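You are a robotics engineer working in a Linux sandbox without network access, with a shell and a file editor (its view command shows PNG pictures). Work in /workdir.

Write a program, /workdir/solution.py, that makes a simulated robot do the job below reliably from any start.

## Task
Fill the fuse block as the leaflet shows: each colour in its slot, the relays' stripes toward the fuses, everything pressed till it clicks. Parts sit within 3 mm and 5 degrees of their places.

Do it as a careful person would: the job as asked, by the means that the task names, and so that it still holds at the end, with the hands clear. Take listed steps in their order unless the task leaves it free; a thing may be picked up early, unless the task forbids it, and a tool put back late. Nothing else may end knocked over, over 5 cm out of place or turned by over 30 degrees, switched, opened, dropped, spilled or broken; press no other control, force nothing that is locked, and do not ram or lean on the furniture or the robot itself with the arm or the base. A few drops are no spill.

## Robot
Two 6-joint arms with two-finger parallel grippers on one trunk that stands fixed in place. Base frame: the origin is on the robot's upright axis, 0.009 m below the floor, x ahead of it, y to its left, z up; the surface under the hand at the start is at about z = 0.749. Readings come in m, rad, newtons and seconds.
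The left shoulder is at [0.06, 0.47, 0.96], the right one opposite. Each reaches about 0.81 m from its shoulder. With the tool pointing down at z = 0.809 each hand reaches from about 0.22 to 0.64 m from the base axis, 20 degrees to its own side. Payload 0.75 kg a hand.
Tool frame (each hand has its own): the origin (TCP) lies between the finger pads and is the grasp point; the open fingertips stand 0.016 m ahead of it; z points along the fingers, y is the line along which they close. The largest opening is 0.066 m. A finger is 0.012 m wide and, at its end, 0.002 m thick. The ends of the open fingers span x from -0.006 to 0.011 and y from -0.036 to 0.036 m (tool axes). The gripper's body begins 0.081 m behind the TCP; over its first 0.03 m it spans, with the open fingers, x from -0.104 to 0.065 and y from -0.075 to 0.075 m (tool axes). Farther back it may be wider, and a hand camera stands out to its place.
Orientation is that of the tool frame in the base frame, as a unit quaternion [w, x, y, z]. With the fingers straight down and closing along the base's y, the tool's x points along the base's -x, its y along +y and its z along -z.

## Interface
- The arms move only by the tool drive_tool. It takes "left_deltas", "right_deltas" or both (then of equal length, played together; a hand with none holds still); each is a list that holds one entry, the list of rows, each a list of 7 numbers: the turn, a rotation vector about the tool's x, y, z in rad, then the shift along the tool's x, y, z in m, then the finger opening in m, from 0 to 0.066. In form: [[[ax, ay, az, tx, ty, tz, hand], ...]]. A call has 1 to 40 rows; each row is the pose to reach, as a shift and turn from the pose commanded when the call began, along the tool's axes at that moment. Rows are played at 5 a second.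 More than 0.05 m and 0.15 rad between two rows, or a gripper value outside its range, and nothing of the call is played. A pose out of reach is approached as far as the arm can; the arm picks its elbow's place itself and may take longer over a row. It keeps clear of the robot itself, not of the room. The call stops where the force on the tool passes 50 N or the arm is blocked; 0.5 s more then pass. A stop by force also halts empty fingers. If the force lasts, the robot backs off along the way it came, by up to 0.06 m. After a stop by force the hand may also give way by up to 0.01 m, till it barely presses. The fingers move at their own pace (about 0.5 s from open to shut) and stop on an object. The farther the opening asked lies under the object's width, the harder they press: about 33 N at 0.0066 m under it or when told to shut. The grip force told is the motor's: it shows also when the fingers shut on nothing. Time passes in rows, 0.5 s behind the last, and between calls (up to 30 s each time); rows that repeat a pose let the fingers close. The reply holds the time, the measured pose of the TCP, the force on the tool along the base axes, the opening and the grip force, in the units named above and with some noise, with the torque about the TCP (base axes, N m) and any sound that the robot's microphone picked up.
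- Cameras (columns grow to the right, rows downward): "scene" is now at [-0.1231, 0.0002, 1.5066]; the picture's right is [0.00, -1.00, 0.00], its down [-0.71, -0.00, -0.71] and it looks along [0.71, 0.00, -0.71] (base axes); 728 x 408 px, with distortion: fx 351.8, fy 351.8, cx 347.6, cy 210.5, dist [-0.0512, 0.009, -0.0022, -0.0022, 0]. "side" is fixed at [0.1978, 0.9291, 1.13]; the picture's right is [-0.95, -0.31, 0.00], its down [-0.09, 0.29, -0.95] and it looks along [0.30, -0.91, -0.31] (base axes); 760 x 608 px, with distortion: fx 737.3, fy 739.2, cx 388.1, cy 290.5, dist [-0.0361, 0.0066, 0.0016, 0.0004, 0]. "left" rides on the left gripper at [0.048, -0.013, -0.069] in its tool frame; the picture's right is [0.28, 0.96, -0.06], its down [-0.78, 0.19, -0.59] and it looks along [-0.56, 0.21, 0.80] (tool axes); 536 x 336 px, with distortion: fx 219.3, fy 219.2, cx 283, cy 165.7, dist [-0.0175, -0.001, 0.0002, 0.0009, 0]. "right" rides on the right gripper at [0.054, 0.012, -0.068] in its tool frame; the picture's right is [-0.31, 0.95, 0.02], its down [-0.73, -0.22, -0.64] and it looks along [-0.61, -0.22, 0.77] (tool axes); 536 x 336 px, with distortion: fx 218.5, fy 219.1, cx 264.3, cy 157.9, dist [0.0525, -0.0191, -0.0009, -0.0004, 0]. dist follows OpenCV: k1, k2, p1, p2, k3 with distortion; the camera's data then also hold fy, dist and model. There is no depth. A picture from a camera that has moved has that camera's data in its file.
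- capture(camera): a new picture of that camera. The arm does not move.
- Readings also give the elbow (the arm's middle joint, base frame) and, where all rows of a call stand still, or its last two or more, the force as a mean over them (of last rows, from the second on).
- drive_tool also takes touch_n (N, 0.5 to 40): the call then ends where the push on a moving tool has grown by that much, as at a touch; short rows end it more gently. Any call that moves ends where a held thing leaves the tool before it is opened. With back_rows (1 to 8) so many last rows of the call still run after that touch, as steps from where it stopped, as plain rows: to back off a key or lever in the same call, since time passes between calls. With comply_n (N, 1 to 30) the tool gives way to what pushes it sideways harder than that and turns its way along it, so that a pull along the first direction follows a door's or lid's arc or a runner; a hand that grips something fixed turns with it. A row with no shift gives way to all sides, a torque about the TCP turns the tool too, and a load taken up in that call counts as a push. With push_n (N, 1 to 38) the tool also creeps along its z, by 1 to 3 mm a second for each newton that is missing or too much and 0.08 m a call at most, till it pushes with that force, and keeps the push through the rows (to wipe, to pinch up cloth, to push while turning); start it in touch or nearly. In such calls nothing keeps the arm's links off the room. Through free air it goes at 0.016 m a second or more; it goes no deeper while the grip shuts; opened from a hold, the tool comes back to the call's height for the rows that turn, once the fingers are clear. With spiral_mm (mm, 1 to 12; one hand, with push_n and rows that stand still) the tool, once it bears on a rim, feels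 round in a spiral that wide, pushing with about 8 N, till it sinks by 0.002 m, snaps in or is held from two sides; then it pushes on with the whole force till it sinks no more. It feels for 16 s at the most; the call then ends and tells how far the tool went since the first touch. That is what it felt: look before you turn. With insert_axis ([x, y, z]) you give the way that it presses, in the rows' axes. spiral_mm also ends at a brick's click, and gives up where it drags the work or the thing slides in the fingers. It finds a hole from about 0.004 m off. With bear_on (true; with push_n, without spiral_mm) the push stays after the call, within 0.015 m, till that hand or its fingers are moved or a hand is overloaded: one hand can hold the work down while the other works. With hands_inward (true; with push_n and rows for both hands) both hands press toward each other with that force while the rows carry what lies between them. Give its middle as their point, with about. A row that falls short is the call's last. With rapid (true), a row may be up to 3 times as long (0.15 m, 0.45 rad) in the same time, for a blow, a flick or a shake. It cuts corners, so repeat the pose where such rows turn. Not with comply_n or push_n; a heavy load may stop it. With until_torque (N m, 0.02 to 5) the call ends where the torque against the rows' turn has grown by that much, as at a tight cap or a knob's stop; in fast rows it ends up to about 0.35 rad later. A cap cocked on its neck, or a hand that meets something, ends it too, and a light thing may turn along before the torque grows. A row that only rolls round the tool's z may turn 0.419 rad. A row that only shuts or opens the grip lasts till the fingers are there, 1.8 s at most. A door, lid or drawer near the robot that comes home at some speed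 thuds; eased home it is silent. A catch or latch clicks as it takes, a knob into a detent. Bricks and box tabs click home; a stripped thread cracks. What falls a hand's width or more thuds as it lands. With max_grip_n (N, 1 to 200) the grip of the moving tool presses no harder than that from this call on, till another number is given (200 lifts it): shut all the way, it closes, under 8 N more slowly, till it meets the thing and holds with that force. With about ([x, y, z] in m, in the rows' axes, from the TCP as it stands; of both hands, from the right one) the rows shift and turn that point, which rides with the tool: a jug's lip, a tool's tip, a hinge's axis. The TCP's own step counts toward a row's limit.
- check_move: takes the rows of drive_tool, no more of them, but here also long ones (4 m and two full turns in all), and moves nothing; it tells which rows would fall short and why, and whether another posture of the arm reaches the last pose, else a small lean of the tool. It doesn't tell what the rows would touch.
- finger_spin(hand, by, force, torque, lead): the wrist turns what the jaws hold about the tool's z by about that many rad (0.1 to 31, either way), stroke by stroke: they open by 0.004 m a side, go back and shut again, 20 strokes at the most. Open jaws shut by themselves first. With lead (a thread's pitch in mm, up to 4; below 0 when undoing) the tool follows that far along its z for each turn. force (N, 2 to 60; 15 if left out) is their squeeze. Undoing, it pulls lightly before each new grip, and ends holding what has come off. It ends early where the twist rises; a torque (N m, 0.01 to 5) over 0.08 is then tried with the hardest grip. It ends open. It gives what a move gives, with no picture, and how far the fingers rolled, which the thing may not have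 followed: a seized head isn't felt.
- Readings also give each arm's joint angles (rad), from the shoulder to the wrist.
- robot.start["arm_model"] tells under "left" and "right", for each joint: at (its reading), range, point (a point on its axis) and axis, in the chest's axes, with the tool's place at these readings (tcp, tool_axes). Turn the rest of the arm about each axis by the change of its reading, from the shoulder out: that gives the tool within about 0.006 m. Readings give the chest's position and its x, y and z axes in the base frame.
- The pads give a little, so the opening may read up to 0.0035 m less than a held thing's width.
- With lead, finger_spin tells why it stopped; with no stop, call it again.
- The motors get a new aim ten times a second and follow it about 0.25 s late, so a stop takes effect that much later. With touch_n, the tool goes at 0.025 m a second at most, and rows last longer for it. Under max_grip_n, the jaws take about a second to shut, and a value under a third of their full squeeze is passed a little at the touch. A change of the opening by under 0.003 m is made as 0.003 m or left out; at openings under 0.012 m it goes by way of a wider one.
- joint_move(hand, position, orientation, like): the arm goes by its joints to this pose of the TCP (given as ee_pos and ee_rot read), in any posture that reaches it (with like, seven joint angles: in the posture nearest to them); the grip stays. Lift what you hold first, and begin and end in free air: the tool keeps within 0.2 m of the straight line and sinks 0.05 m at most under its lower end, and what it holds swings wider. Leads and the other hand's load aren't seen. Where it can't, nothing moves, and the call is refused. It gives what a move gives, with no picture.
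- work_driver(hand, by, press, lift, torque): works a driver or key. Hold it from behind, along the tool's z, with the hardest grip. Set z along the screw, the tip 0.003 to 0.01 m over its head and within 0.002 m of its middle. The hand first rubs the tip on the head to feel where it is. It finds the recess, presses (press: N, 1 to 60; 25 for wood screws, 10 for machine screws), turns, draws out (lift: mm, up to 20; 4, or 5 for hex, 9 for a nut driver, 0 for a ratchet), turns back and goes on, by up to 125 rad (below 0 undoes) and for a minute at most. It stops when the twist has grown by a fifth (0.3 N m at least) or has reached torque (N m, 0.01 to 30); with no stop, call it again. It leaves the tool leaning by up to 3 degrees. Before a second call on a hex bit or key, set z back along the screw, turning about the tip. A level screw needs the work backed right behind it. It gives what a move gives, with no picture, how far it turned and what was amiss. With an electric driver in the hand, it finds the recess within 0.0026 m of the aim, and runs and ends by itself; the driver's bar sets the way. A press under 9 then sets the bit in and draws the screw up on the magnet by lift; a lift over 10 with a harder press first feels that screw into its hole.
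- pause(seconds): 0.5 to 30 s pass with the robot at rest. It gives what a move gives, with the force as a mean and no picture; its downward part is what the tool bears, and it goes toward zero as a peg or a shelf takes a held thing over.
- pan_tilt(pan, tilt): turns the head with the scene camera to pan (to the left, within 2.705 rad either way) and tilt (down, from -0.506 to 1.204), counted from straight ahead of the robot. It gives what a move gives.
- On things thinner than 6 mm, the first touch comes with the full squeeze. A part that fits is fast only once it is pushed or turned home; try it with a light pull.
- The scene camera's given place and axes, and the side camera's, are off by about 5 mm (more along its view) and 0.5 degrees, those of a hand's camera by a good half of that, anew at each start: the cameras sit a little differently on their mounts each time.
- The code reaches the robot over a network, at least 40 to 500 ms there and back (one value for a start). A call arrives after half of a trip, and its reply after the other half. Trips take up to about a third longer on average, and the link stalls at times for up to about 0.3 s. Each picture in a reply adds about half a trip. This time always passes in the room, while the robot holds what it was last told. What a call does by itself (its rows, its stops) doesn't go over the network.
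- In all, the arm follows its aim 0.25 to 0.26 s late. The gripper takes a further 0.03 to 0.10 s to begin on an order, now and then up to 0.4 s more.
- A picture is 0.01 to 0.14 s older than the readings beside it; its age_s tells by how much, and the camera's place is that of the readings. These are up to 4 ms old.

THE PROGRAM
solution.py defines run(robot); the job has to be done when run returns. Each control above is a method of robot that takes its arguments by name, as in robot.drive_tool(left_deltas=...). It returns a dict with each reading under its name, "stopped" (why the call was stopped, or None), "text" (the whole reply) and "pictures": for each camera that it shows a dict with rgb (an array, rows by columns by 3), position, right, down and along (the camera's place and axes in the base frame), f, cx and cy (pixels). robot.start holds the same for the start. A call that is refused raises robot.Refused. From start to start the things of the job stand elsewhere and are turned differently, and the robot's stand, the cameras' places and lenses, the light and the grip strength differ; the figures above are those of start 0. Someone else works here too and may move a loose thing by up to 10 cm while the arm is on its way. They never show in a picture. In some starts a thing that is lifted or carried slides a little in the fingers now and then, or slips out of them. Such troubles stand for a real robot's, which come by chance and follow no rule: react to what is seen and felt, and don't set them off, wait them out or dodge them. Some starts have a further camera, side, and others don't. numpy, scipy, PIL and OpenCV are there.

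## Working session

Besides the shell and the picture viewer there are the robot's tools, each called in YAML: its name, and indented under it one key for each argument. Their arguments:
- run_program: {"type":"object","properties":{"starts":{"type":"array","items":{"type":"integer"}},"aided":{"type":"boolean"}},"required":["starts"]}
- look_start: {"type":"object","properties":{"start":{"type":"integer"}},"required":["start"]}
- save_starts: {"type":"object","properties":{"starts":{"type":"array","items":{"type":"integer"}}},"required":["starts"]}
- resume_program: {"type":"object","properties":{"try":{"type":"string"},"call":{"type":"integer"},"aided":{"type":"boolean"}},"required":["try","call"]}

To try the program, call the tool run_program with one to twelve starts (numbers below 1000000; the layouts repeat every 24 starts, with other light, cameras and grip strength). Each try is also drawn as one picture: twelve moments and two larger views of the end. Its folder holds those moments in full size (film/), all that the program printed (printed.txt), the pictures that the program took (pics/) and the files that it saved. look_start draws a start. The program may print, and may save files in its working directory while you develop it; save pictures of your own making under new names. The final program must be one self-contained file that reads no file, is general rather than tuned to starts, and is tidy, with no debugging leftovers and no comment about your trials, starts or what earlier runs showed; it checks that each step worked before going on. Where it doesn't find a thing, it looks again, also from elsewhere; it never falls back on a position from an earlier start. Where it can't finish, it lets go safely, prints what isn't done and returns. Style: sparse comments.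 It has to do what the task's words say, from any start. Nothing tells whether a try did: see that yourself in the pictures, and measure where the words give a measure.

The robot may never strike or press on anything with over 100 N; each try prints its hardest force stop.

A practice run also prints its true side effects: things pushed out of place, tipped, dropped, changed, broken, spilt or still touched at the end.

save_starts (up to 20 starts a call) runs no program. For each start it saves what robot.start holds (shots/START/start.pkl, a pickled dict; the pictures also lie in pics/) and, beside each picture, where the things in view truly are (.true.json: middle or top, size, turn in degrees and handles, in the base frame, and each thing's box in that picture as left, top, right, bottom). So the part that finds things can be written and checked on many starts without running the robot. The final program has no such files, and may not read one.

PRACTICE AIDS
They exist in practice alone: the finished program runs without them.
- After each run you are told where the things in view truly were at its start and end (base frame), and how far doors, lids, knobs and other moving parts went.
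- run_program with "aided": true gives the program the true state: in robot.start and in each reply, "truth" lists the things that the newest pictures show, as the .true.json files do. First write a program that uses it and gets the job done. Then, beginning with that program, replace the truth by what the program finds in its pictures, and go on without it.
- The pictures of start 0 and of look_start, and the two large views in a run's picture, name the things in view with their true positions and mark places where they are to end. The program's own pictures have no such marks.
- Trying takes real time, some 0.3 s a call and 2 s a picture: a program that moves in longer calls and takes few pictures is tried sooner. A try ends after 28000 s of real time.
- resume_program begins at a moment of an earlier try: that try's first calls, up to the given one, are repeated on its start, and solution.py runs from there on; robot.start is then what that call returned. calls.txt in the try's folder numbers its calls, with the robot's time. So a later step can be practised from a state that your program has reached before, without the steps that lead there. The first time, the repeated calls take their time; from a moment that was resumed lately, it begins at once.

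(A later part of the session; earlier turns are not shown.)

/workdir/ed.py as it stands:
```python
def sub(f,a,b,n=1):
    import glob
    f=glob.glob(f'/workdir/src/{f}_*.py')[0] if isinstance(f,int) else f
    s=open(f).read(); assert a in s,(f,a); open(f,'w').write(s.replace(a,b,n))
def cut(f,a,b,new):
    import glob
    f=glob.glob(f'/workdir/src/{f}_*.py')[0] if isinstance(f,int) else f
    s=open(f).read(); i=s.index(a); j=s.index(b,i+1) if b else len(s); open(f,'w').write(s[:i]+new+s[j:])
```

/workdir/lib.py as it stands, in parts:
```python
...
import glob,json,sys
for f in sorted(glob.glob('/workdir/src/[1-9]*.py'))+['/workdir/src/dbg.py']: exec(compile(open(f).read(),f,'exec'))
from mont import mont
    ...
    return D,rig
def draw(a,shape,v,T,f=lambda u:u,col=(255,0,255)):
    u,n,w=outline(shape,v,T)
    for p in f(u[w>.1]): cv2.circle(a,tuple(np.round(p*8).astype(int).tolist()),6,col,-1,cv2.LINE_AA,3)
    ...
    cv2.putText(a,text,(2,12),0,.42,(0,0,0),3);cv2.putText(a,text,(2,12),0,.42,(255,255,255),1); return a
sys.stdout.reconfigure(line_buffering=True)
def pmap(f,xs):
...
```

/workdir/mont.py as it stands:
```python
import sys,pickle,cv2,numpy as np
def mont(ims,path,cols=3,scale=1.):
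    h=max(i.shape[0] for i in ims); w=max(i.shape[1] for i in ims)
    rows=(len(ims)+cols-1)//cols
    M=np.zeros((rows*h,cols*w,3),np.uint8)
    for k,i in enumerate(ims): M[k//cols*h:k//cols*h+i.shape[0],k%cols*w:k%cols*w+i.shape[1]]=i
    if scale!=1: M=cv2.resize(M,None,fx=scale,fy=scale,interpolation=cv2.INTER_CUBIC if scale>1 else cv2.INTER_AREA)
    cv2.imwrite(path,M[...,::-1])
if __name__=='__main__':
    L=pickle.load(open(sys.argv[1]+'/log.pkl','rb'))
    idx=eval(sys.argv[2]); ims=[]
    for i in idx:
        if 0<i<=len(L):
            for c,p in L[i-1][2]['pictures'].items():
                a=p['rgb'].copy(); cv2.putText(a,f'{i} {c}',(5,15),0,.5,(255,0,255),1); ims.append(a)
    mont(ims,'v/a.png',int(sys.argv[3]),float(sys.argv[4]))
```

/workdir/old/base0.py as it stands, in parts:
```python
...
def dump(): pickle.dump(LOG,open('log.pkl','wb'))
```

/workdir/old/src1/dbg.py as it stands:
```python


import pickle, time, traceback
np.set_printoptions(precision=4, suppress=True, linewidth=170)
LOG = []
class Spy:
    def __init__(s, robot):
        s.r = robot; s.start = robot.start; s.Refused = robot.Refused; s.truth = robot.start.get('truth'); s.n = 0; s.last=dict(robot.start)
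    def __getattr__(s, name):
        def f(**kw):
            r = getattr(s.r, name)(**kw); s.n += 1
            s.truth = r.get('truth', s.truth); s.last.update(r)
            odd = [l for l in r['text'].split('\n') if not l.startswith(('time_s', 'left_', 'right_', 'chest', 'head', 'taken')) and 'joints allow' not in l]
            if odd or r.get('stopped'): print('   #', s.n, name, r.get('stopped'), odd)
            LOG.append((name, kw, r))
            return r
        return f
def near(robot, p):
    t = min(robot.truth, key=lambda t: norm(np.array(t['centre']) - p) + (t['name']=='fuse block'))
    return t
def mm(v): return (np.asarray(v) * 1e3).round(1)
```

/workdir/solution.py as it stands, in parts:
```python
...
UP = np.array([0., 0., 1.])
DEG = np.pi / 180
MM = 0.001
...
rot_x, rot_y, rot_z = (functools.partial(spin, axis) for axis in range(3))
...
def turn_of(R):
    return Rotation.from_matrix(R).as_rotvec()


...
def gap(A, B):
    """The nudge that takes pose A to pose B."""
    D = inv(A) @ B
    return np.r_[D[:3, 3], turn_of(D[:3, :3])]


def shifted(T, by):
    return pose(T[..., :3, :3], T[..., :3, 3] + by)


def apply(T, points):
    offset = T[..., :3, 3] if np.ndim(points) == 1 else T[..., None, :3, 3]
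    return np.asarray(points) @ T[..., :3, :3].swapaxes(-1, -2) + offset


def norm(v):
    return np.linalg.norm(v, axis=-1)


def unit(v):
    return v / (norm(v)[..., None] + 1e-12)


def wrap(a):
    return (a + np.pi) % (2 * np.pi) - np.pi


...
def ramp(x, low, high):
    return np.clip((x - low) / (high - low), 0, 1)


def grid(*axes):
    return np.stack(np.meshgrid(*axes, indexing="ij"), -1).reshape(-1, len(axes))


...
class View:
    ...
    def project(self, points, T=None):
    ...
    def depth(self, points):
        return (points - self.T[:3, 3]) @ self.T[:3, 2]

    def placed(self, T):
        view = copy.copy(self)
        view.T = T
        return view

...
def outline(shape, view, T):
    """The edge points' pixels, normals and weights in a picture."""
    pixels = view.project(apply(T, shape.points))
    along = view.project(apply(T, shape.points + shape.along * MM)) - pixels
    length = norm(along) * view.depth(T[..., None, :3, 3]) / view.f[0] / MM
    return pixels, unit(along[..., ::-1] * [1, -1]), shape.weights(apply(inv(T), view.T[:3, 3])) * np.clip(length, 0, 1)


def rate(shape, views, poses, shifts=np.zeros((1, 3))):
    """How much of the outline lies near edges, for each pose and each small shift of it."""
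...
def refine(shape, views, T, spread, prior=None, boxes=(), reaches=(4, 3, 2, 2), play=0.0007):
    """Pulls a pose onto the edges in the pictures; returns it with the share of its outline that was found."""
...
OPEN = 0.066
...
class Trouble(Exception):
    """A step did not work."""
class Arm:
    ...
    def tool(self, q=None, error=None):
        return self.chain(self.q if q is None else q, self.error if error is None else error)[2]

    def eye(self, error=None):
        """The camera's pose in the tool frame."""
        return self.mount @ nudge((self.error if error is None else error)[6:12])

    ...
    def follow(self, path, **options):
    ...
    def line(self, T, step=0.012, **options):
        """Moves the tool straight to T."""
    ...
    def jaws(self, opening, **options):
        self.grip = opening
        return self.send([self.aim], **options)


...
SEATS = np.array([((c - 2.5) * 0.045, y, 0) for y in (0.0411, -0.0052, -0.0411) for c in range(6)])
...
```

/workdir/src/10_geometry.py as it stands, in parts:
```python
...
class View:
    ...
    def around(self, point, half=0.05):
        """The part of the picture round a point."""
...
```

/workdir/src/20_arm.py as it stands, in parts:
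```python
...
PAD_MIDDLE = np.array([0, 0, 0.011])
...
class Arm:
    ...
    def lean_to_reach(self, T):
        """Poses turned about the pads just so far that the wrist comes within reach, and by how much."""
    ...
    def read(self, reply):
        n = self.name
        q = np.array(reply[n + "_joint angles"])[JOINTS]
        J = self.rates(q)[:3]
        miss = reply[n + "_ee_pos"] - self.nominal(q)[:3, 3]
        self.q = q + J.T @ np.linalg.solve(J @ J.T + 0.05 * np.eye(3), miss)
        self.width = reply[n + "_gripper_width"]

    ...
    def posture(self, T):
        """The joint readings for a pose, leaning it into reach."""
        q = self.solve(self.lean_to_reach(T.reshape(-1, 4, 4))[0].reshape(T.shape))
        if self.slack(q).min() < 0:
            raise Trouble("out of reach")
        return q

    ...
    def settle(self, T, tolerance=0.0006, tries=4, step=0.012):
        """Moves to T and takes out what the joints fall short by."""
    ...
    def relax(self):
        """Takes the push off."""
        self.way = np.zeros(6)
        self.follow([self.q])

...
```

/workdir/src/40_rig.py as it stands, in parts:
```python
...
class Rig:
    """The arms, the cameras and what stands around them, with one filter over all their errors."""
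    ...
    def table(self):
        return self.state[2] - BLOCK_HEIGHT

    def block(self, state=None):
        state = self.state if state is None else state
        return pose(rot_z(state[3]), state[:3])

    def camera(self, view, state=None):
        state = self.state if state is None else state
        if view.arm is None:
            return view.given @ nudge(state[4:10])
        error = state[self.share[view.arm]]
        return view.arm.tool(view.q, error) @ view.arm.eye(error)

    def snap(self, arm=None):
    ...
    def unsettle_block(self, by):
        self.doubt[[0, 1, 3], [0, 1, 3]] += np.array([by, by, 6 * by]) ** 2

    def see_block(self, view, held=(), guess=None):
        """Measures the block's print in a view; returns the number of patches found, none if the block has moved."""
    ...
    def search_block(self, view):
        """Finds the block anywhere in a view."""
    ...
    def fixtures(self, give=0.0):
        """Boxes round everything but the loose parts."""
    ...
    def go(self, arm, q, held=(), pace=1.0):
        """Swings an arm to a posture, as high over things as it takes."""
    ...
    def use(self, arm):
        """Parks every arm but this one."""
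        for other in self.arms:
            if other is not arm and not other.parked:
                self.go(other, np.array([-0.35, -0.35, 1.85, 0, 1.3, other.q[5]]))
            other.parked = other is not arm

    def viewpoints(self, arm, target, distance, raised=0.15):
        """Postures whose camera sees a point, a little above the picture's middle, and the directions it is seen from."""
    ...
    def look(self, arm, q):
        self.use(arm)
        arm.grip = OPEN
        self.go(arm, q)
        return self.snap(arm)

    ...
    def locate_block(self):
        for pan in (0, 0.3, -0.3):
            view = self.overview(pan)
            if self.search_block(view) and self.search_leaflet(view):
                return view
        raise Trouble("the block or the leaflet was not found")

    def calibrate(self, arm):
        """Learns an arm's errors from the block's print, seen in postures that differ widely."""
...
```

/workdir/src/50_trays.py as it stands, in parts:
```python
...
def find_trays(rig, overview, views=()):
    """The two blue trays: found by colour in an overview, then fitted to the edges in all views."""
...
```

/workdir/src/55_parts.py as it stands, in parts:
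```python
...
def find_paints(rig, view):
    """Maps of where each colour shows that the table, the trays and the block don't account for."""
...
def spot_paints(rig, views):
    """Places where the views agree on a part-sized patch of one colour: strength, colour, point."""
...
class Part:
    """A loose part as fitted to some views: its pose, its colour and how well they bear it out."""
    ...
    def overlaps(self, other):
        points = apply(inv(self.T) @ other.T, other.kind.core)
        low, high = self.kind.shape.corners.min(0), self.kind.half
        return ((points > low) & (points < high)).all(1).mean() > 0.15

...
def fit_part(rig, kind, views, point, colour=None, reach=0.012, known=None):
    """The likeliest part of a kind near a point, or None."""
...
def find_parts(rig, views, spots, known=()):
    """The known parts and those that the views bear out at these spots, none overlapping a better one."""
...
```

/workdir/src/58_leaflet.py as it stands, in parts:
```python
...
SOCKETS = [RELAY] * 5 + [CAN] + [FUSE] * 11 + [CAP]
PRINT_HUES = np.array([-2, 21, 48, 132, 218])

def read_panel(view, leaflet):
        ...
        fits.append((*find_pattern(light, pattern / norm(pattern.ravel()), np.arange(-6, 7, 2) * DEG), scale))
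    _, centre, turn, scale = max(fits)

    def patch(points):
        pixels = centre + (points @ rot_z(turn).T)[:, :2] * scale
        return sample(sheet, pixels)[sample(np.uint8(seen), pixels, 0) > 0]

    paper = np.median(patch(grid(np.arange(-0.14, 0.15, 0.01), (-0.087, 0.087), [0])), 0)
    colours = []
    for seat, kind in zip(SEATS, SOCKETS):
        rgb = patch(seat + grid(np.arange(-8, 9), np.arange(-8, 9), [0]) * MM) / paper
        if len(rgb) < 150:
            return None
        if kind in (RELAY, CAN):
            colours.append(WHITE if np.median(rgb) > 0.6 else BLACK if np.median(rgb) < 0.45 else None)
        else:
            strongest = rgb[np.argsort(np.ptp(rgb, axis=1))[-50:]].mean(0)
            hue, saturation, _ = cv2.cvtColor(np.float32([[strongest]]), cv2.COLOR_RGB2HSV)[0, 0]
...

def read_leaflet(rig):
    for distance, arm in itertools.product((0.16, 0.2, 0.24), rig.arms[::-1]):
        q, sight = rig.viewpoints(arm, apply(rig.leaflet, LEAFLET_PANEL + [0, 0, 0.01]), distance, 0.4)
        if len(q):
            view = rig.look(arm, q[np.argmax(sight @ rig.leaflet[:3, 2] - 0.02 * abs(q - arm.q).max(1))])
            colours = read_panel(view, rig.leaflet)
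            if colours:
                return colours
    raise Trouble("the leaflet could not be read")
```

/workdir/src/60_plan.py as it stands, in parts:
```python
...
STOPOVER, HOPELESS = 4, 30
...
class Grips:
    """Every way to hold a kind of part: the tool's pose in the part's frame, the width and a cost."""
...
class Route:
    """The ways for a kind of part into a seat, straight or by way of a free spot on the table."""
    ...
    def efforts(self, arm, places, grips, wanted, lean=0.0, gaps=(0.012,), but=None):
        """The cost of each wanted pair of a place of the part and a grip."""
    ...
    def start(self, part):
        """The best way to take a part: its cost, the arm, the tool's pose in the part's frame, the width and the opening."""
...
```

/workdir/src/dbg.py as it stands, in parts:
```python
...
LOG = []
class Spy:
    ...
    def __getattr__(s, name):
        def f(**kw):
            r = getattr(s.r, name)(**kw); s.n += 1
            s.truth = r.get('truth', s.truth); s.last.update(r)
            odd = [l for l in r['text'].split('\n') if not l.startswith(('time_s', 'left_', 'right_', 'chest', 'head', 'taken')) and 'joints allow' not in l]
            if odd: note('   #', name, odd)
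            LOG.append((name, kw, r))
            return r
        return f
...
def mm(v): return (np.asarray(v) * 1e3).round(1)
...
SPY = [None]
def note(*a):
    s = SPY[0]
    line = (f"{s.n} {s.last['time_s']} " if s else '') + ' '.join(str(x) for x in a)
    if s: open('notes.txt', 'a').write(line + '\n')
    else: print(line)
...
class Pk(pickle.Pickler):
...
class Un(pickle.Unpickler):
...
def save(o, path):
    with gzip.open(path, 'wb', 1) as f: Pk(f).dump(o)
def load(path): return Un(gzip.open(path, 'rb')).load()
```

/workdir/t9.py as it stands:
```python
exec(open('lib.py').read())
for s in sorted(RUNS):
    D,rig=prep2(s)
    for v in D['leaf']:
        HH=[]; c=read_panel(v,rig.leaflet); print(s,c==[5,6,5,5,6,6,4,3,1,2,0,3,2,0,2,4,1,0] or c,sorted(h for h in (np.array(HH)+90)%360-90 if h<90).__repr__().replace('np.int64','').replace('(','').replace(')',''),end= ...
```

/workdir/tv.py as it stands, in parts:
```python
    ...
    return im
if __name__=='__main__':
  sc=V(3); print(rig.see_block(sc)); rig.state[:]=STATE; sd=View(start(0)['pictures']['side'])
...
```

```bash
cd /workdir && python3 - <<'EOF'
from ed import *
cut(58,"    colours = []\n","def read_leaflet",'''    patches = [patch(seat + grid(np.arange(-8, 9), np.arange(-8, 9), [0]) * MM) / paper for seat in SEATS]
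    if min(map(len, patches)) < 150:
        return None
    strongest = [rgb[np.argsort(np.ptp(rgb, axis=1))[-50:]].mean(0) for rgb in patches]
    hue, saturation, _ = cv2.cvtColor(np.float32([strongest]), cv2.COLOR_RGB2HSV)[0].T
    bright = abs(wrap((hue[:, None] - hue[-1] - HUES_FROM_CAP) * DEG)).argmin(1)
    colours = [WHITE if np.median(rgb) > 0.5 else BLACK for rgb in patches]
    colours = np.where((saturation > 0.35) & [kind is not RELAY for kind in SOCKETS], bright, colours).tolist()
    return colours if all(colour in kind.colours for colour, kind in zip(colours, SOCKETS)) else None


''')
sub(58,"PRINT_HUES = np.array([-2, 21, 48, 132, 218])","HUES_FROM_CAP = np.array([0, 15, 45, 132, 218])")
sub(58,"(0.16, 0.2, 0.24), rig.arms[::-1]","(0.18, 0.22, 0.15, 0.26), rig.arms[::-1]")
sub(58,"distance, 0.4)","distance, 0.5)")
sub('t9.py',""",sorted(h for h in (np.array(HH)+90)%360-90 if h<90).__repr__().replace('np.int64','').replace('(','').replace(')','')""","")
# planner: where a held part goes
open(glob.glob('src/60_*')[0] if 0 else 'src/60_plan.py','a').write('''
    def destination(self, hold, seat_allowed):
        """Where a held part goes next: its home in the block's frame, or else a pose on the table."""
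        grip = Grips([inv(hold.T)], [hold.width], [0], [hold.firm and seat_allowed])
        seating = self.seating(hold.arm, grip)[:, 0]
        if seating.min() > STOPOVER:
            places, onward = self.stopovers
            put = self.efforts(hold.arm, shifted(places, UP * 0.002), grip, True, 3 * DEG)[:, 0] + onward
            if put.min() < seating.min():
                return None, places[put.argmin()]
        return self.homes[seating.argmin()] if np.isfinite(seating.min()) else None, None
''')
EOF
python3 t9.py
cat > src/70_hold.py <<'EOF'


# ---------------------------------------------------------------- handling a part

IN_HAND = np.array([0.002, 0.0006, 0.002, 0.012, 0.05, 0.012])


class Lost(Trouble):
    """The part has left the fingers."""


class Hold:
    """A part in a hand; T is its pose in the tool frame."""

    def __init__(self, rig, part, take):
        self.rig, self.part, self.kind = rig, part, part.kind
        self.arm, self.width, self.firm, self.T = take.arm, take.width, take.firm, inv(take.grip)

    def points(self):
        return apply(self.T, self.kind.shape.corners)

    def pose(self):
        return self.arm.tool() @ self.T

    def pick(self, take):
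        rig, arm, part = self.rig, self.arm, self.part
        rig.use(arm)
        arm.grip = take.opening
        rig.go(arm, arm.posture(shifted(part.T @ take.approach, UP * 0.034)))
        view = rig.snap(arm)
        T, share = refine(self.kind.shape, [view], part.T, [0.003] * 3 + [0.02] * 3, boxes=rig.fixtures(),
                          reaches=(7, 4, 3, 2), play=0.0003)
        note("  hover", round(share, 2), mm(T[:3, 3] - part.T[:3, 3]), film(view, self.kind, T))
        if share < 0.3:
            raise Trouble("the part is not where it was seen")
        grasp = T @ take.approach
        arm.settle(shifted(grasp, UP * 0.018), 0.001, 3)
        arm.settle(grasp, 0.0008, 2, 0.006)
        arm.jaws(0.0)
        note("  shut", mm(arm.width - self.width), mm(gap(arm.tool(), grasp)))
        if abs(arm.width + 0.001 - self.width) > (0.004 if norm(gap(take.grip, take.approach)[3:]) < 0.1 else 0.012):
            arm.jaws(take.opening)
            arm.line(shifted(arm.tool(), UP * 0.04))
            raise Trouble("the grip missed")
        self.T = pose(p=(apply(inv(arm.tool()) @ grasp, PAD_MIDDLE) - PAD_MIDDLE) * [1, 0, 1]) @ self.T
        rig.parts.remove(part)

    def lift(self, by=0.045):
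        self.arm.line(shifted(self.arm.tool(), UP * by))
        self.feel()

    def feel(self):
        if self.arm.width < self.width - 0.005 or "left the" in self.arm.reply["text"]:
            raise Lost("the part slipped out")

    def carry(self, T):
        """Takes the part to a pose in free air."""
        try:
            self.rig.go(self.arm, self.arm.posture(T @ inv(self.T)), self.points(), 0.7)
        finally:
            self.feel()

    def examine(self):
        """Measures how the part sits in the fingers; returns the view."""
        kind, view = self.kind, self.rig.snap(self.arm)
        views = [view.placed(self.arm.eye())]
        T, share = refine(kind.shape, views, self.T, IN_HAND, reaches=(5, 4, 3, 2), play=0.0002)
        if share < 0.6:
            slides = pose(p=PAD_MIDDLE) @ pose(rot_y(np.arange(-40, 41, 2.5) * DEG)) @ pose(p=-PAD_MIDDLE) @ self.T
            shifts = grid(np.arange(-8, 9), [0], np.arange(-8, 9)) * MM
            scores = rate(kind.shape, views, slides, shifts) - 8 * norm(shifts) - abs(np.linspace(-0.1, 0.1, len(slides)))[:, None]
            i, j = divmod(scores.argmax(), len(shifts))
            slid, better = refine(kind.shape, views, shifted(slides[i], shifts[j]), IN_HAND, play=0.0002)
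            note("    wide", round(share, 2), round(better, 2), mm(gap(self.T, slid)))
            if better > share + 0.15:
                T, share = slid, better
        if kind is RELAY:
            turned = T @ pose(rot_z(np.arange(4) * np.pi / 2))
            stripes = [Part(kind, U, share, views, ()).stripe for U in turned]
            note("    stripes", np.round(stripes, 2))
            T = turned[np.argmax(stripes)] if max(stripes) > max(0.2, stripes[0] + 0.5) else T
        note("  held", round(share, 2), mm(T[:3, 3] - self.T[:3, 3]), (turn_of(T[:3, :3] @ self.T[:3, :3].T) / DEG).round(1), film(views[0], kind, T))
        self.T = T
        return view

    def release(self, play):
        arm = self.arm
        arm.jaws(min(OPEN, self.width + play))
        arm.line(shifted(arm.tool(), UP * 0.04))

    def set_down(self, place):
        arm = self.arm
        self.carry(shifted(place, UP * 0.03))
        self.examine()
        arm.settle(shifted(place, UP * 0.006) @ inv(self.T), 0.002, 2)
        arm.line(shifted(place, -UP * 0.001) @ inv(self.T), 0.003)
        self.feel()
        note("  down", mm(self.pose()[:3, 3] - place[:3, 3]))
        self.release(0.012)
        self.part.T, self.part.checked, self.part.failed = place, False, []
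        self.rig.parts.append(self.part)

    def height(self):
        """How far the part's body stands above the block."""
        return apply(self.pose(), -UP * self.kind.half[2])[2] - self.rig.state[2]

    def over(self, home, height):
        """The tool's pose that has the blades' tips over their slots."""
        goal, tips = shifted(self.rig.block() @ home, UP * height), UP * self.kind.shape.corners[:, 2].min()
        T = goal @ inv(self.T)
        for _ in range(3):
            T = self.arm.lean_to_reach(T[None])[0][0]
            T = shifted(T, apply(goal, tips) - apply(T @ self.T, tips))
        return T

    def sight(self):
        view = self.examine()
        self.rig.unsettle_block(0.0006)
        before = self.rig.state[:4].copy()
        count = self.rig.see_block(view, [apply(self.pose(), self.kind.shape.corners)])
        note("  block", count, round(self.rig.surprise, 1), mm(self.rig.state[:4] - before))
        return count

    def started(self):
        note("  height", mm(self.height() - self.kind.travel), mm(apply(inv(self.rig.block() @ self.home) @ self.pose(), UP * self.kind.shape.corners[:, 2].min())[:2]), self.arm.clicked)
        return self.arm.clicked or self.height() < self.kind.travel - 0.003

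    def feed(self, home):
        """Lowers the part into its socket, feeling about for it if need be; True once it has gone in a little."""
        arm, travel = self.arm, self.kind.travel
        arm.settle(self.over(home, travel + 0.003), 0.0005, 5)
        arm.line(self.over(home, travel - 0.006), 0.002)
        for radius in (0.0015, 0.003, 0.0045):
            if self.started():
                return True
            a = np.linspace(0, 4 * np.pi, 20)
            circle = np.c_[np.cos(a), np.sin(a), 0 * a] * radius * np.minimum(1, 1.5 * np.sin(a / 4))[:, None]
            arm.follow(arm.posture(shifted(self.over(home, travel - 0.006), circle)), 1)
        return self.started()

    def press(self):
        """Pushes harder and harder until the click."""
        arm = self.arm
        for force in (12, 20, 27, 33, 38, 43):
            if arm.clicked or arm.reply["stopped"]:
                break
            arm.follow([arm.q] * 2, force)
            note("  press", force, mm(self.height()), arm.reply[arm.name + "_contact_force"], arm.clicked)
        arm.relax()
        return arm.clicked

    def insert(self, home):
        """True if the part has clicked home; otherwise it is still held, above the block."""
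        rig, arm, travel = self.rig, self.arm, self.kind.travel
        self.home = home
        for _ in range(3):
            self.carry(shifted(rig.block() @ home, UP * (travel + 0.036)))
            if self.sight():
                break
            rig.relocate_block(arm, self)
        arm.clicked = False
        for _ in range(3):
            arm.settle(self.over(home, travel + 0.007), 0.002, 2)
            self.feel()
            self.sight()
            if self.feed(home) and self.press():
                return True
            film(rig.snap(arm), self.kind, self.pose())
        self.lift()
        return False
EOF
cat > src/80_job.py <<'EOF'


# ---------------------------------------------------------------- the job

SWEEP = np.array([(0.58, 0.17), (0.44, 0.17), (0.32, 0.08), (0.3, 0.28), (0.32, 0.46), (0.45, 0.33), (0.48, 0.47),
                  (0.57, 0.33), (0.66, 0.46), (0.69, 0.3)])


class Job:
    def __init__(self, robot):
        self.rig = Rig(robot)

    def set_up(self):
        rig = self.rig
        rig.locate_block()
        views = []
        for arm in rig.arms:
            rig.calibrate(arm)
            views += self.sweep(arm, SWEEP * [1, -arm.side])
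        self.colours = read_leaflet(rig)
        note("colours", self.colours)
        self.take_stock(views)

    def sweep(self, arm, spots):
        rig, views = self.rig, []
        for spot in spots:
            q, sight = rig.viewpoints(arm, np.r_[spot, rig.table + 0.055], 0.2, 0.4)
            if len(q):
                views.append(rig.look(arm, q[np.argmin(norm(sight - UP) + 0.15 * abs(q - arm.q).max(1))]))
                rig.see_block(views[-1])
        return views

    def take_stock(self, views):
        """Finds the trays and all loose parts anew, from these views and an overview."""
        rig = self.rig
        overview = rig.overview()
        rig.see_block(overview)
        for view in views:
            view.T = rig.camera(view)
        rig.trays = find_trays(rig, overview, views)
        pockets = [(0, WHITE, point) for shape, T in rig.trays if shape is TRAYS[1] for point in apply(T, POCKETS)]
        rig.parts = []
        self.add_parts(views + [overview], pockets)

    def add_parts(self, views, extra=(), near=None):
        rig = self.rig
        for view in views:
            find_paints(rig, view)
        spots = [spot for spot in spot_paints(rig, views) if spot[0] > 0.18 and (near is None or norm(spot[2] - near) < 0.15)]
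        rig.parts = find_parts(rig, views, spots + list(extra), rig.parts)
        note("stock", *(describe(part) for part in rig.parts if near is None or norm(part.T[:3, 3] - near) < 0.15))

    def inspect(self, arm, part):
        """Measures a part from close by, and looks around if it is gone."""
        rig, point = self.rig, part.T[:3, 3]
        q, sight = rig.viewpoints(arm, point + UP * 0.004, 0.15)
        if len(q) < 20:
            q, sight = map(np.concatenate, zip((q, sight), rig.viewpoints(arm, point + UP * 0.004, 0.22, 0.4)))
        axis = unit(part.T[:3, 2 if abs(part.T[2, 2]) < 0.7 else 1] * [1, 1, 0]) * 0.8
        views, stale, found = [], np.zeros(len(q)), None
        for wish in (0, -axis, axis, np.cross(axis, UP), np.cross(UP, axis))[:len(q)]:
            i = np.argmin(norm(sight - unit(UP + wish)) + 0.12 * abs(q - arm.q).max(1) + stale)
            stale += 2 * ramp(norm(sight - sight[i]), 0.5, 0)
            views.append(rig.look(arm, q[i]))
            find_paints(rig, views[-1])
            if len(views) >= min(3, len(q)):
                shown = [view.around(point) for view in views]
                kinds = [kind for kind in KINDS if kind is part.kind or part.worth < 0.85 and part.colour in kind.colours]
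                fits = [fit_part(rig, kind, shown, point, known=part.T) for kind in kinds]
                found = max(filter(None, fits), key=lambda fit: fit.worth, default=None)
                if not found or found.worth > 0.65 and found.margin > 0.025:
                    break
        note(" inspect", arm.name, len(views), describe(part), "->", found and describe(found), found and mm(found.T[:3, 3] - point),
             found and round(found.margin, 2), *[film(view, (found or part).kind, (found or part).T) for view in views])
        rig.parts.remove(part)
        if found and max(found.worth, found.share - 0.2) > 0.5:
            found.checked, found.failed = True, part.failed
            rig.parts = [other for other in rig.parts if not found.overlaps(other)] + [found]
        elif views:
            self.add_parts(views, near=point)

    def search(self, kind):
        """Looks again for a part that is missing: first at doubtful finds, then everywhere."""
        rig = self.rig
        doubtful = [part for part in rig.parts if not part.checked and set(part.kind.colours) & set(kind.colours)]
        wanted = collections.Counter((SOCKETS[seat], self.colours[seat]) for seat in range(len(SEATS)) if seat not in rig.seated)
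        have = collections.Counter((part.kind, part.colour) for part in rig.parts)
        doubtful = [part for part in doubtful if have[part.kind, part.colour] > wanted[part.kind, part.colour]]
        for part in doubtful:
            if part in rig.parts:
                self.inspect(rig.arms[int(part.T[1, 3] < 0)], part)
        if not doubtful:
            self.take_stock([view for arm in rig.arms
                             for view in self.sweep(arm, SWEEP * [1, -arm.side] + np.random.uniform(-0.05, 0.05, SWEEP.shape))])

    def choose(self, route):
        """The part that is easiest to bring to a seat, freshly measured, and how to take it."""
        rig, fresh = self.rig, None
        for _ in range(6):
            parts = [part for part in rig.parts if part.kind is route.kind and part.colour == self.colours[route.seat]]
            if not parts:
                break
            takes = [(route.start(part), part) for part in parts]
            take, part = min(takes, key=lambda pair: min(pair[0].cost, 50) + 10 * ramp(pair[1].worth, 0.7, 0.4) - 3 * (pair[1] is fresh))
            note(" plan", *(f"{t.cost:.1f}" for t, _ in takes), take.arm.name, describe(part))
            if part is fresh:
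                return (part, take) if np.isfinite(take.cost) else (None, None)
            self.inspect(take.arm if np.isfinite(take.cost) else rig.arms[int(part.T[1, 3] < 0)], part)
            fresh = rig.parts[-1] if rig.parts and rig.parts[-1].checked else None
        return None, None

    def advance(self, seat):
        """Brings a part into a seat, or one step nearer to it."""
        rig = self.rig
        route = Route(rig, SOCKETS[seat], seat)
        part, take = self.choose(route)
        if not part:
            return self.search(route.kind)
        hold = Hold(rig, part, take)
        part.failed.append(take.grip)
        note(" take", round(take.cost, 1), "tilt", round(np.arccos(-(part.T @ take.approach)[2, 2]) / DEG), round(np.arccos(-take.grip[2, 2]) / DEG),
             "lean", round(norm(gap(take.grip, take.approach)[3:]) / DEG), mm(apply(take.grip, PAD_MIDDLE)), mm(take.width), mm(take.opening))
        hold.pick(take)
        try:
            hold.lift()
            hold.examine()
            home, place = route.destination(hold, True)
            if home is not None:
                if hold.insert(home):
                    rig.seated[seat] = route.kind, home
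                    note("SEATED", seat)
                    return hold.release(0.004)
                place = route.destination(hold, False)[1]
            hold.set_down(part.T if place is None else place)
        except Lost:
            note("LOST", hold.pose()[:3, 3])
            spot = hold.pose()[:3, 3]
            hold.lift = None
            self.add_parts(self.sweep(hold.arm, spot[:2] + grid((-0.05, 0.05), (-0.05, 0.05))), near=np.r_[spot[:2], rig.table + 0.03])

    def fill(self):
        rig = self.rig
        for row in np.arange(len(SEATS)).reshape(3, -1):
            places = apply(rig.block(), SEATS[row])
            far = np.min([norm(places - arm.shoulder) for arm in rig.arms], 0)
            first = far + [(SOCKETS[seat] is CAN) - (SOCKETS[seat] is CAP) for seat in row]
            for seat in row[np.argsort(-first)].tolist():
                for _ in range(TRIES):
                    if seat in rig.seated:
                        break
                    checkpoint(self, seat)
                    try:
                        self.advance(seat)
                    except Trouble as trouble:
                        note("TROUBLE", trouble)
        rig.use(None)
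EOF
python3 - <<'EOF'
from ed import *
open('src/40_rig.py','a').write('''
    def relocate_block(self, arm, hold=None):
        """Finds the block again from above it."""
        for distance in (0.22, 0.27):
            q, sight = self.viewpoints(arm, self.state[:3], distance, 0.5)
            self.go(arm, q[np.argmin(norm(sight - UP) + 0.15 * abs(q - arm.q).max(1))], hold.points() if hold else ())
            if self.search_block(self.snap(arm)):
                return True
        return False
''')
open('src/dbg.py','a').write('''
FILM = []
def describe(p): return f"{COLOURS[p.colour]}-{p.kind.name}({p.T[0,3]:.2f},{p.T[1,3]:.2f},t{np.arccos(np.clip(p.T[2,2],-1,1))/DEG:.0f},w{p.worth:.2f})"
def draw(a,shape,v,T,f=lambda u:u,col=(255,0,255)):
    u,n,w=outline(shape,v,T)
    for p in f(u[w>.1]): cv2.circle(a,tuple(np.round(np.clip(p,-999,999)*8).astype(int).tolist()),6,col,-1,cv2.LINE_AA,3)
def crop(v,p,fits=(),size=160,half=.032,text=''):
    u=v.project(p); k=size/2/(v.f[0]*half/max(.02,v.depth(p)))
    a=cv2.warpAffine(v.rgb,np.c_[np.eye(2)*k,size/2-u*k],(size,size),flags=cv2.INTER_CUBIC)
    for sh,T in fits: draw(a,sh,v,T,lambda x:(x-u)*k+size/2)
    cv2.putText(a,text,(2,12),0,.42,(0,0,0),3);cv2.putText(a,text,(2,12),0,.42,(255,255,255),1); return a
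def film(view, kind, T):
    v = copy.copy(view); v.paints = None; v.arm = v.arm and v.arm.name
    v.rgb = cv2.imencode('.jpg', v.rgb, [cv2.IMWRITE_JPEG_QUALITY, 96, cv2.IMWRITE_JPEG_SAMPLING_FACTOR, cv2.IMWRITE_JPEG_SAMPLING_FACTOR_444])[1]; v.hidden = cv2.imencode('.png', v.hidden)[1]
    FILM.append((v, kind, T)); return f'f{len(FILM)-1}'
CHECK = {}
def checkpoint(job, seat):
    note('==== seat', seat, SOCKETS[seat].name, COLOURS[job.colours[seat]], 'cpu', round(time.process_time()))
    f = io.BytesIO(); Pk(f).dump(job); CHECK[SPY[0].n] = f.getvalue()
    if len(CHECK) > LIMIT: raise KeyboardInterrupt
def run(robot):
    robot = Spy(robot)
    try:
        if RESUME:
            job = Un(io.BytesIO(load(f'/workdir/runs/{RESUME[0]}/check.pkl')[RESUME[1]])).load(); robot.n = RESUME[1]
        else:
            job = Job(robot); job.set_up()
        job.fill()
    except KeyboardInterrupt: pass
    except Exception: print(traceback.format_exc())
    finally: save(FILM, 'film.pkl'); save(CHECK, 'check.pkl')
    print('seated', len(job.rig.seated), 'steps', len(CHECK))
''')
sub('src/dbg.py',"            LOG.append((name, kw, r))\n","")
cut('lib.py','def draw(','sys.stdout.recon','')
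sub(80,"SWEEP = ","TRIES = 6\nSWEEP = ")
EOF
cat > mk.sh <<'EOF'
#!/bin/bash
# usage: mk.sh LIMIT [run call]
cd /workdir; cat src/[1-9]*.py src/dbg.py > solution.py
echo "LIMIT=${1:-999}; RESUME=$([ -n "$2" ] && echo "('$2',$3)" || echo None)" >> solution.py; python3 -m py_compile solution.py
EOF
chmod +x mk.sh; ./mk.sh 4; du -sh runs; df -h /workdir | tail -1
```

```text
0 True 1 True 2 None 3 True 4 True 5 True 6 True 7 True 7 True 8 True 9 True 11 True 11 True 12 True 12 True 13 True 13 True 14 True 15 None 15 True 16 True 16 True 17 True 18 True 18 True 19 True 19 True 20 True 21 True 21 True 22 None 23 True 34 True 1.8G	runs
/dev/vda        252G  3.6G   78G   5% /
```

run_program:
  starts: [0,2]

```text
start 0: the program ran to its end; ended at 385 s after 209 calls; force stops 0; side effects: none; picture: runs/019_start0/film.png
truly, at the start (base frame, m): fuse block middle [0.497, 0.038, 0.783], turned -88.0 degrees; cube relay middle [0.457, -0.374, 0.763], turned 73.0 degrees; cube relay middle [0.469, 0.372, 0.777], turned 151.0 degrees; cube relay middle [0.478, 0.318, 0.777], turned 45.0 degrees; cube relay middle [0.377, -0.257, 0.763], turned 149.0 degrees; cube relay middle [0.527, -0.131, 0.763], turned -63.0 degrees; flasher can middle [0.652, -0.326, 0.764], turned 25.0 degrees; blade fuse middle [0.515, 0.453, 0.753], turned 159.0 degrees; blade fuse middle [0.351, 0.414, 0.753], turned 6.0 degrees; blade fuse middle [0.681, 0.342, 0.753], turned 148.0 degrees; blade fuse middle [0.406, 0.209, 0.758], turned 85.0 degrees; blade fuse middle [0.387, 0.043, 0.753], turned -170.0 degrees; blade fuse middle [0.543, 0.214, 0.753], turned 173.0 degrees; blade fuse middle [0.517, -0.293, 0.776], turned -92.0 degrees; blade fuse middle [0.49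, -0.285, 0.774], turned 99.0 degrees; blade fuse middle [0.709, 0.283, 0.753], turned 21.0 degrees
truly, at the end (base frame, m): fuse block middle [0.497, 0.038, 0.783], turned -88.0 degrees; cube relay middle [0.457, -0.374, 0.763], turned 73.0 degrees; cube relay middle [0.539, -0.028, 0.807], turned -88.0 degrees; cube relay middle [0.537, 0.017, 0.807], turned -88.0 degrees; cube relay middle [0.377, -0.257, 0.763], turned 149.0 degrees; cube relay middle [0.527, -0.131, 0.763], turned -63.0 degrees; flasher can middle [0.54, -0.073, 0.81], turned -88.0 degrees; blade fuse middle [0.515, 0.453, 0.753], turned 159.0 degrees; blade fuse middle [0.351, 0.414, 0.753], turned 6.0 degrees; blade fuse middle [0.681, 0.342, 0.753], turned 148.0 degrees; blade fuse middle [0.406, 0.209, 0.758], turned 85.0 degrees; blade fuse middle [0.387, 0.043, 0.753], turned -170.0 degrees; blade fuse middle [0.543, 0.214, 0.753], turned 173.0 degrees; blade fuse middle [0.517, -0.293, 0.776], turned -92.0 degrees; blade fuse middle [0.49, -0.285, 0.774], turned 99.0 degrees; blade fuse middle [0.709, 0.283, 0.753], turned 21.0 degrees
seated 3 steps 5

start 2: the program ran to its end; ended at 329 s after 189 calls; force stops 0; side effects: none; picture: runs/019_start2/film.png
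truly, at the start (base frame, m): fuse block middle [0.495, -0.103, 0.782], turned -99.0 degrees; cube relay middle [0.348, -0.289, 0.764], turned -170.0 degrees; cube relay middle [0.445, -0.376, 0.777], turned 27.0 degrees; cube relay middle [0.456, -0.322, 0.777], turned -101.0 degrees; cube relay middle [0.367, -0.486, 0.762], turned 85.0 degrees; cube relay middle [0.363, -0.228, 0.762], turned -57.0 degrees; flasher can middle [0.247, -0.403, 0.763], turned -18.0 degrees; blade fuse middle [0.416, 0.289, 0.752], turned 61.0 degrees; blade fuse middle [0.718, 0.255, 0.752], turned -50.0 degrees; blade fuse middle [0.497, 0.335, 0.752], turned 136.0 degrees; blade fuse middle [0.621, 0.309, 0.752], turned 169.0 degrees; blade fuse middle [0.43, 0.118, 0.755], turned -121.0 degrees; blade fuse middle [0.595, 0.252, 0.758], turned -152.0 degrees; blade fuse middle [0.521, 0.166, 0.775], turned -99.0 degrees; blade fuse middle [0.565, 0.159, 0.775], turned -99.0 degrees; blade fuse middle [0.303, -0.06, 0.752], turned -82.0 degrees
truly, at the end (base frame, m): fuse block middle [0.494, -0.103, 0.782], turned -99.0 degrees; cube relay middle [0.552, 0.001, 0.806], turned -99.0 degrees; cube relay middle [0.545, -0.044, 0.806], turned -100.0 degrees; cube relay middle [0.456, -0.322, 0.777], turned -101.0 degrees; cube relay middle [0.367, -0.486, 0.762], turned 85.0 degrees; cube relay middle [0.244, 0.047, 0.762], turned -30.0 degrees; flasher can middle [0.516, -0.221, 0.809], turned -99.0 degrees; blade fuse middle [0.416, 0.289, 0.752], turned 61.0 degrees; blade fuse middle [0.718, 0.255, 0.752], turned -50.0 degrees; blade fuse middle [0.497, 0.335, 0.752], turned 136.0 degrees; blade fuse middle [0.621, 0.309, 0.752], turned 169.0 degrees; blade fuse middle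 [0.43, 0.118, 0.755], turned -121.0 degrees; blade fuse middle [0.595, 0.252, 0.758], turned -152.0 degrees; blade fuse middle [0.521, 0.166, 0.775], turned -99.0 degrees; blade fuse middle [0.565, 0.159, 0.775], turned -99.0 degrees; blade fuse middle [0.303, -0.06, 0.752], turned -82.0 degrees
seated 3 steps 5
```

```bash
cd /workdir; grep -v calibrate runs/019_start0/notes.txt | cut -c1-260 | head -120
```

```text
7 9.4 leaflet 0.8802611858690876
77 128.0 colours [5, 6, 5, 5, 6, 6, 4, 3, 1, 2, 0, 3, 2, 0, 2, 4, 1, 0]
81 135.3 tray 6015.0 [0.8  0.57] [ 6.4 -2.3  2.3]
81 135.3 tray 5260.03125 [0.57 0.66] [ 5.9  1.1 -0.5]
81 135.3 stock black-relay(0.48,0.32,t0,w0.95) white-relay(0.53,-0.13,t90,w0.93) white-can(0.66,-0.32,t90,w0.90) green-fuse(0.55,0.22,t90,w0.90) orange-fuse(0.69,0.35,t90,w0.90) yellow-fuse(0.41,0.21,t90,w0.90) yellow-fuse(0.52,-0.29,t0,w0.88) green-fuse(0.35,
81 135.3 ==== seat 5 can white cpu 110
81 135.3  plan 5.2 inf inf inf inf 2.5 inf 5.6 inf 8.1 4.9 left white-can(0.55,0.27,t63,w0.62)
91 187.7  inspect left 5 white-can(0.55,0.27,t63,w0.62) -> white-can(0.55,0.27,t90,w0.42) [-1.6 -1.5  6. ] 0.01 f0 f1 f2 f3 f4
91 187.7 stock black-relay(0.48,0.32,t0,w0.95) green-fuse(0.55,0.22,t90,w0.90) yellow-fuse(0.41,0.21,t90,w0.90) white-relay(0.47,0.37,t5,w0.72) white-can(0.53,0.39,t90,w0.58) white-relay(0.49,0.26,t39,w0.51) white-can(0.54,0.32,t90,w0.46)
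91 187.7  plan 5.2 inf inf inf inf inf 5.6 inf 8.1 4.9 right white-can(0.66,-0.32,t90,w0.90)
98 209.0  inspect right 3 white-can(0.66,-0.32,t90,w0.90) -> white-can(0.66,-0.32,t90,w0.87) [ 0.2 -0.3  0.7] 0.11 f5 f6 f7
98 209.0  plan inf inf inf inf inf 5.6 inf 8.1 4.9 5.1 right white-can(0.66,-0.32,t90,w0.87)
98 209.0  take 5.1 tilt 18 100 lean 0 [-2.9  0.8  1.6] 30.0 43.0
100 214.8   hover 0.77 [-0.8 -0.1  0.6] f8
101 216.4     settle [-0.6 -0.6 -0.2]
102 218.2     settle [ 0.3  0.4 -1. ]
103 219.7   shut -1.8 [-0.1 -0.6 -0.3 -0.6 -1.8 -2.9]
105 221.7   held 0.79 [-0.6 -0.2 -0.5] [-1.  -0.5 -0.1] f9
107 225.9   held 0.67 [ 0.   0.  -0.1] [-0.4  0.2  0.5] f10
108 227.5     settle [ 0.3 -1.5 -1. ]
109 229.3   down [0.3 3.1 1.1]
111 232.4 ==== seat 5 can white cpu 134
111 232.4  plan inf inf inf inf inf 5.4 inf 8.2 5.1 0.4 right white-can(0.27,0.00,t90,w0.87)
117 244.1  inspect right 3 white-can(0.27,0.00,t90,w0.87) -> white-can(0.27,0.00,t90,w0.89) [ 0.8  4.4 -0.3] 0.08 f11 f12 f13
117 244.1  plan inf inf inf inf inf 5.4 inf 8.2 5.1 0.7 right white-can(0.27,0.00,t90,w0.89)
117 244.1  take 0.7 tilt 43 47 lean 0 [-0.   0.   1.6] 30.0 43.0
119 249.8   hover 0.85 [-0.   0.2  0.5] f14
120 251.2     settle [-0.5  0.7  1. ]
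121 253.0     settle [-1.8 -0.5  0.1]
122 254.0     settle [-1.  -0.3 -1.1]
123 255.0   shut -1.8 [ 0.5  0.2  1.3  0.1  2.1 -0.1]
125 257.1   held 0.88 [-0.2  0.2 -0.9] [0.2 0.1 0.3] f15
127 262.1   held 0.79 [-1.8 -0.6  2.2] [-0.2 -3.8 -0.4] f16
127 262.1   block 11 1.6 [-0.  -0.3 -0.1  1.5]
128 264.1     settle [ 1.8 -0.1  4. ]
129 265.2     settle [0.1 0.5 1.4]
130 265.2   held 0.8 [-0.   0.   0.4] [-0.3  0.4 -0.5] f17
130 265.2   block 12 0.5 [-0.1  0.1 -0.  -1. ]
131 266.7     settle [-1.1 -0.  -2.2]
132 267.7     settle [-0.2  0.8  3.8]
133 268.7     settle [-1.8  0.5 -3.6]
134 269.7     settle [-0.   1.3  0.5]
135 270.7     settle [0.5 0.1 1.8]
136 272.8   height -1.8 [-2.2  1.3] False
137 277.4   height -6.0 [ 0.9 -1. ] False
138 278.4   press 12 5.3 [10.8, 5.3, 8.6] False
139 279.4   press 20 5.2 [5.8, 2.3, 18.3] False
140 280.4    # drive_tool ['heard: snap']
140 280.4   press 27 -3.8 [-6.2, -1.4, 21.6] True
141 281.2 SEATED 5
143 285.4 ==== seat 3 relay black cpu 143
143 285.4  plan 0.8 2.2 1.0 left black-relay(0.48,0.32,t0,w0.95)
150 297.4  inspect left 3 black-relay(0.48,0.32,t0,w0.95) -> black-relay(0.48,0.32,t5,w0.85) [-0.7  1.4  1.3] 0.24 f18 f19 f20
150 297.4  plan 2.2 1.0 0.9 left black-relay(0.48,0.32,t5,w0.85)
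150 297.4  take 0.9 tilt 38 38 lean 0 [0. 0. 3.] 28.0 41.0
152 304.8   hover 0.84 [ 0.7 -0.1  0.9] f21
153 306.2     settle [ 1.8 -0.2  1.5]
154 307.2     settle [ 0.2  1.2 -0.3]
155 308.2     settle [-0.9  0.5 -0.6]
156 310.1     settle [-0.2 -0.4 -0.3]
157 311.1   shut -0.8 [-0.4 -0.2  0.   1.9  0.4 -4.7]
159 313.1     stripes [ 0.27 -0.67 -0.27 -0.67]
159 313.1   held 0.71 [ 0.1 -0.1  0.2] [-0.1  0.5 -0.3] f22
161 319.1     stripes [ 0.27 -0.67 -0.27 -0.67]
161 319.1   held 0.82 [ 0.2  0.1 -0.5] [-0.  -0.  -0.7] f23
161 319.1   block 13 4.1 [ 0.3  0.  -0.1 -2.2]
162 321.4     settle [2.  0.  1.4]
163 322.4     settle [ 0.6 -0.6  2.1]
164 322.4     stripes [ 0.27 -0.67 -0.27 -0.67]
164 322.4   held 0.79 [ 0.1  0.  -0.1] [-0.3 -0.1  0. ] f24
164 322.4   block 11 0.7 [-0.2 -0.1 -0.1 -0.2]
165 323.8     settle [-0.3  0.2 -1.6]
166 324.8     settle [ 0.9 -0.6  3.1]
167 326.0     settle [-0.7 -0.2 -1.5]
168 327.1     settle [-0.1 -0.1  2.4]
169 328.1     settle [-1.2  0.6 -6.5]
170 331.3   height -3.9 [0.7 1.2] False
171 332.3   press 12 4.6 [-1.6, 0.4, 10.5] False
172 333.3   press 20 3.2 [2.3, -2.3, 17.8] False
173 334.3    # drive_tool ['heard: snap']
173 334.3   press 27 -1.6 [6.1, -6.8, 21.8] True
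174 335.1 SEATED 3
176 338.4 ==== seat 4 relay white cpu 147
176 338.4  plan 3.3 1.6 3.1 inf left white-relay(0.47,0.37,t5,w0.72)
182 345.8  inspect left 3 white-relay(0.47,0.37,t5,w0.72) -> white-relay(0.47,0.37,t4,w0.83) [-1.3  0.1 -0. ] 0.24 f25 f26 f27
182 345.8  plan 3.3 3.1 inf 2.4 left white-relay(0.47,0.37,t4,w0.83)
182 345.8  take 2.4 tilt 48 44 lean 0 [4. 0. 7.] 28.0 41.0
184 352.5   hover 0.75 [-0.1  0.2 -0.3] f28
185 354.1     settle [1.5 0.2 2.5]
186 355.1     settle [-0.8 -0.9  0.1]
187 356.1     settle [ 0.4 -0.7 -1.7]
188 358.0     settle [1.6 0.6 1.4]
189 359.0     settle [-0.5  0.5 -1.2]
190 360.0   shut -1.1 [-0.5  0.2  1.3  1.   0.1 -3. ]
192 362.0     wide 0.53 0.75 [-0.5 -0.3 -0.2 -2.9 82.2  2.7]
192 362.0     stripes [ 0.35 -0.67 -0.35 -0.67]
192 362.0   held 0.75 [-0.5  0.3 -0.3] [-0.  -4.7 -0.2] f29
194 366.5     stripes [ 0.35 -0.67 -0.35 -0.67]
194 366.5   held 0.85 [-0.   0.1 -0.2] [ 0.3 -0.1 -0.7] f30
194 366.5   block 3 1.2 [-0.   0.1 -0.  -1.1]
195 368.5     settle [1.3 0.3 0.4]
196 368.5     stripes [ 0.35 -0.67 -0.35 -0.67]
196 368.5   held 0.83 [ 0.3 -0.1 -0.1] [-0.5 -0.2  0.4] f31
196 368.5   block 0 1.2 [0. 0. 0. 0.]
197 369.8     settle [ 1.5 -0.7  3.3]
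198 370.8     settle [ 1.1 -1.1  2.4]
199 371.8     settle [ 0.3 -0.6 -0.1]
200 372.8     settle [ 0.2 -0.7 -0.1]
201 373.8     settle [-1.5 -0.3 -0.6]
202 376.2   height -3.6 [0.6 1.5] False
203 377.2   press 12 5.3 [2.1, -0.7, 10.6] False
204 378.2   press 20 3.2 [-3.8, 0.8, 17.0] False
205 379.2   press 27 2.5 [4.5, -4.7, 25.3] False
206 380.3    # drive_tool ['heard: snap']
206 380.3   press 33 -1.6 [1.7, -2.5, 28.5] True
207 381.1 SEATED 4
209 385.0 ==== seat 2 relay black cpu 153
```

```bash
cd /workdir && cat > fv.py <<'EOF'
# fv.py [-s size] [-f] run:idx,idx-idx ...
exec(open('lib.py').read())
def unfilm(v):
    v=copy.copy(v); v.rgb=cv2.imdecode(v.rgb,1); v.hidden=cv2.imdecode(v.hidden,0); return v
if __name__=='__main__':
    ims=[]; size=160; full=False; half=.032; bare=False
    for a in sys.argv[1:]:
        if a=='-f': full=True; continue
        if a=='-b': bare=True; continue
        if a[:2]=='-s': size=int(a[2:]); continue
        if a[:2]=='-h': half=float(a[2:]); continue
        r,ix=a.split(':'); r,s=r.split('/'); F=load(f'runs/{int(r):03d}_start{s}/film.pkl')
        for x in ix.split(','):
            x=x.split('-')
            for i in range(int(x[0]),min(len(F),int(x[-1])+1)):
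                v,k,T=F[i]; v=unfilm(v)
                if full:
                    im=v.rgb.copy(); bare or draw(im,k.shape,v,T); cv2.putText(im,f'{s}:{i}',(2,12),0,.45,(255,0,255),1); ims.append(im)
                else: ims.append(crop(v,T[:3,3],[] if bare else [(k.shape,T)],size,half,f'{s}:{i}'))
    mont(ims,'v/a.png',min(len(ims),3 if full else 1600//size))
EOF
python3 fv.py -s200 19/0:8-10,14-17,21-24,28-31 19/2:3-6,10-13,17-27; grep -E 'height|press|block|held|take|down|TROU|tight' runs/019_start2/notes.txt | cut -c1-120
```

```text
82 159.5  take 0.5 tilt 45 47 lean 0 [-0.   0.   1.6] 30.0 43.0
90 177.6   held 0.75 [-0.9 -0.6  0.8] [0.5 0.4 0.4] f4
92 181.4   held 0.84 [-0.3 -0.3  0.1] [-0.7 -0.7 -0.7] f5
92 181.4   block 19 0.4 [-0.2  0.3  0.   1.2]
94 183.5   held 0.87 [-0.3 -0.   0.3] [-0.3 -0.1 -0.4] f6
94 183.5   block 19 0.3 [ 0.1 -0.   0.   0.8]
99 190.6   height -6.6 [ 0.4 -0.3] False
100 191.6   press 12 5.2 [-1.0, -2.5, 15.2] False
101 192.7   press 20 5.2 [0.6, -0.8, 21.1] False
102 193.7   press 27 5.2 [-5.0, -2.0, 30.1] False
103 194.8   press 33 4.9 [-6.8, -3.6, 35.3] False
104 195.8   press 38 4.4 [-1.7, -2.1, 40.8] False
105 196.8   press 43 3.6 [-4.6, -4.4, 43.6] False
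114 211.0  take 0.7 tilt 29 44 lean 0 [ 0.  0. -1.] 28.0 41.0
124 224.4   held 0.65 [-1.2 -0.9  0.3] [-0.5  2.6  0.1] f11
126 231.0   held 0.87 [-0.  -0.1 -0.6] [-0.2 -3.  -0. ] f12
126 231.0   block 5 1.9 [-0.2 -0.2 -0.  -1.5]
129 234.1   held 0.87 [-0.1 -0.   0. ] [-0.2 -0.2 -0.1] f13
129 234.1   block 0 1.9 [0. 0. 0. 0.]
133 239.8   height -4.8 [-0.2  0.4] False
134 240.9   press 12 1.2 [-5.1, -3.4, 10.4] False
135 241.9   press 20 -0.4 [-0.5, -0.3, 18.6] False
136 243.0   press 27 -3.8 [-6.3, -3.9, 25.7] True
145 255.3  take 0.4 tilt 52 38 lean 0 [ 0.  0. -1.] 28.0 41.0
154 269.0   held 0.79 [-1.7 -0.2 -0.3] [ 110.4    0.6 -142. ] f18
156 273.8   held 0.88 [-0.1 -0.1  0.3] [ 109.9    1.4 -142.5] f19
156 273.8 TROUBLE out of reach
162 282.2  take 0.7 tilt 34 34 lean 0 [0. 0. 3.] 28.0 41.0
171 296.7   held 0.7 [-0.8 -0.1 -0. ] [ 0.5 -0.8 -0.2] f24
173 301.4   held 0.85 [ 0.8 -0.1 -1.2] [ 0.1 -0.9  0.6] f25
173 301.4   block 10 2.8 [ 0.4 -0.1 -0.  -4.5]
176 304.7   held 0.87 [-0.1 -0.1 -0.2] [ 0.1 -0.6  0.3] f26
176 304.7   block 8 1.0 [-0.4 -0.1  0.   0.9]
182 312.8   height -1.2 [-1.7  2.1] False
183 317.5   height -2.8 [1.  0.5] False
184 322.1   height -5.2 [ 1.1 -0.4] False
185 323.2   press 12 5.1 [4.4, 3.4, 8.7] False
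186 324.2   press 20 -0.0 [-0.1, 0.8, 13.6] True
```

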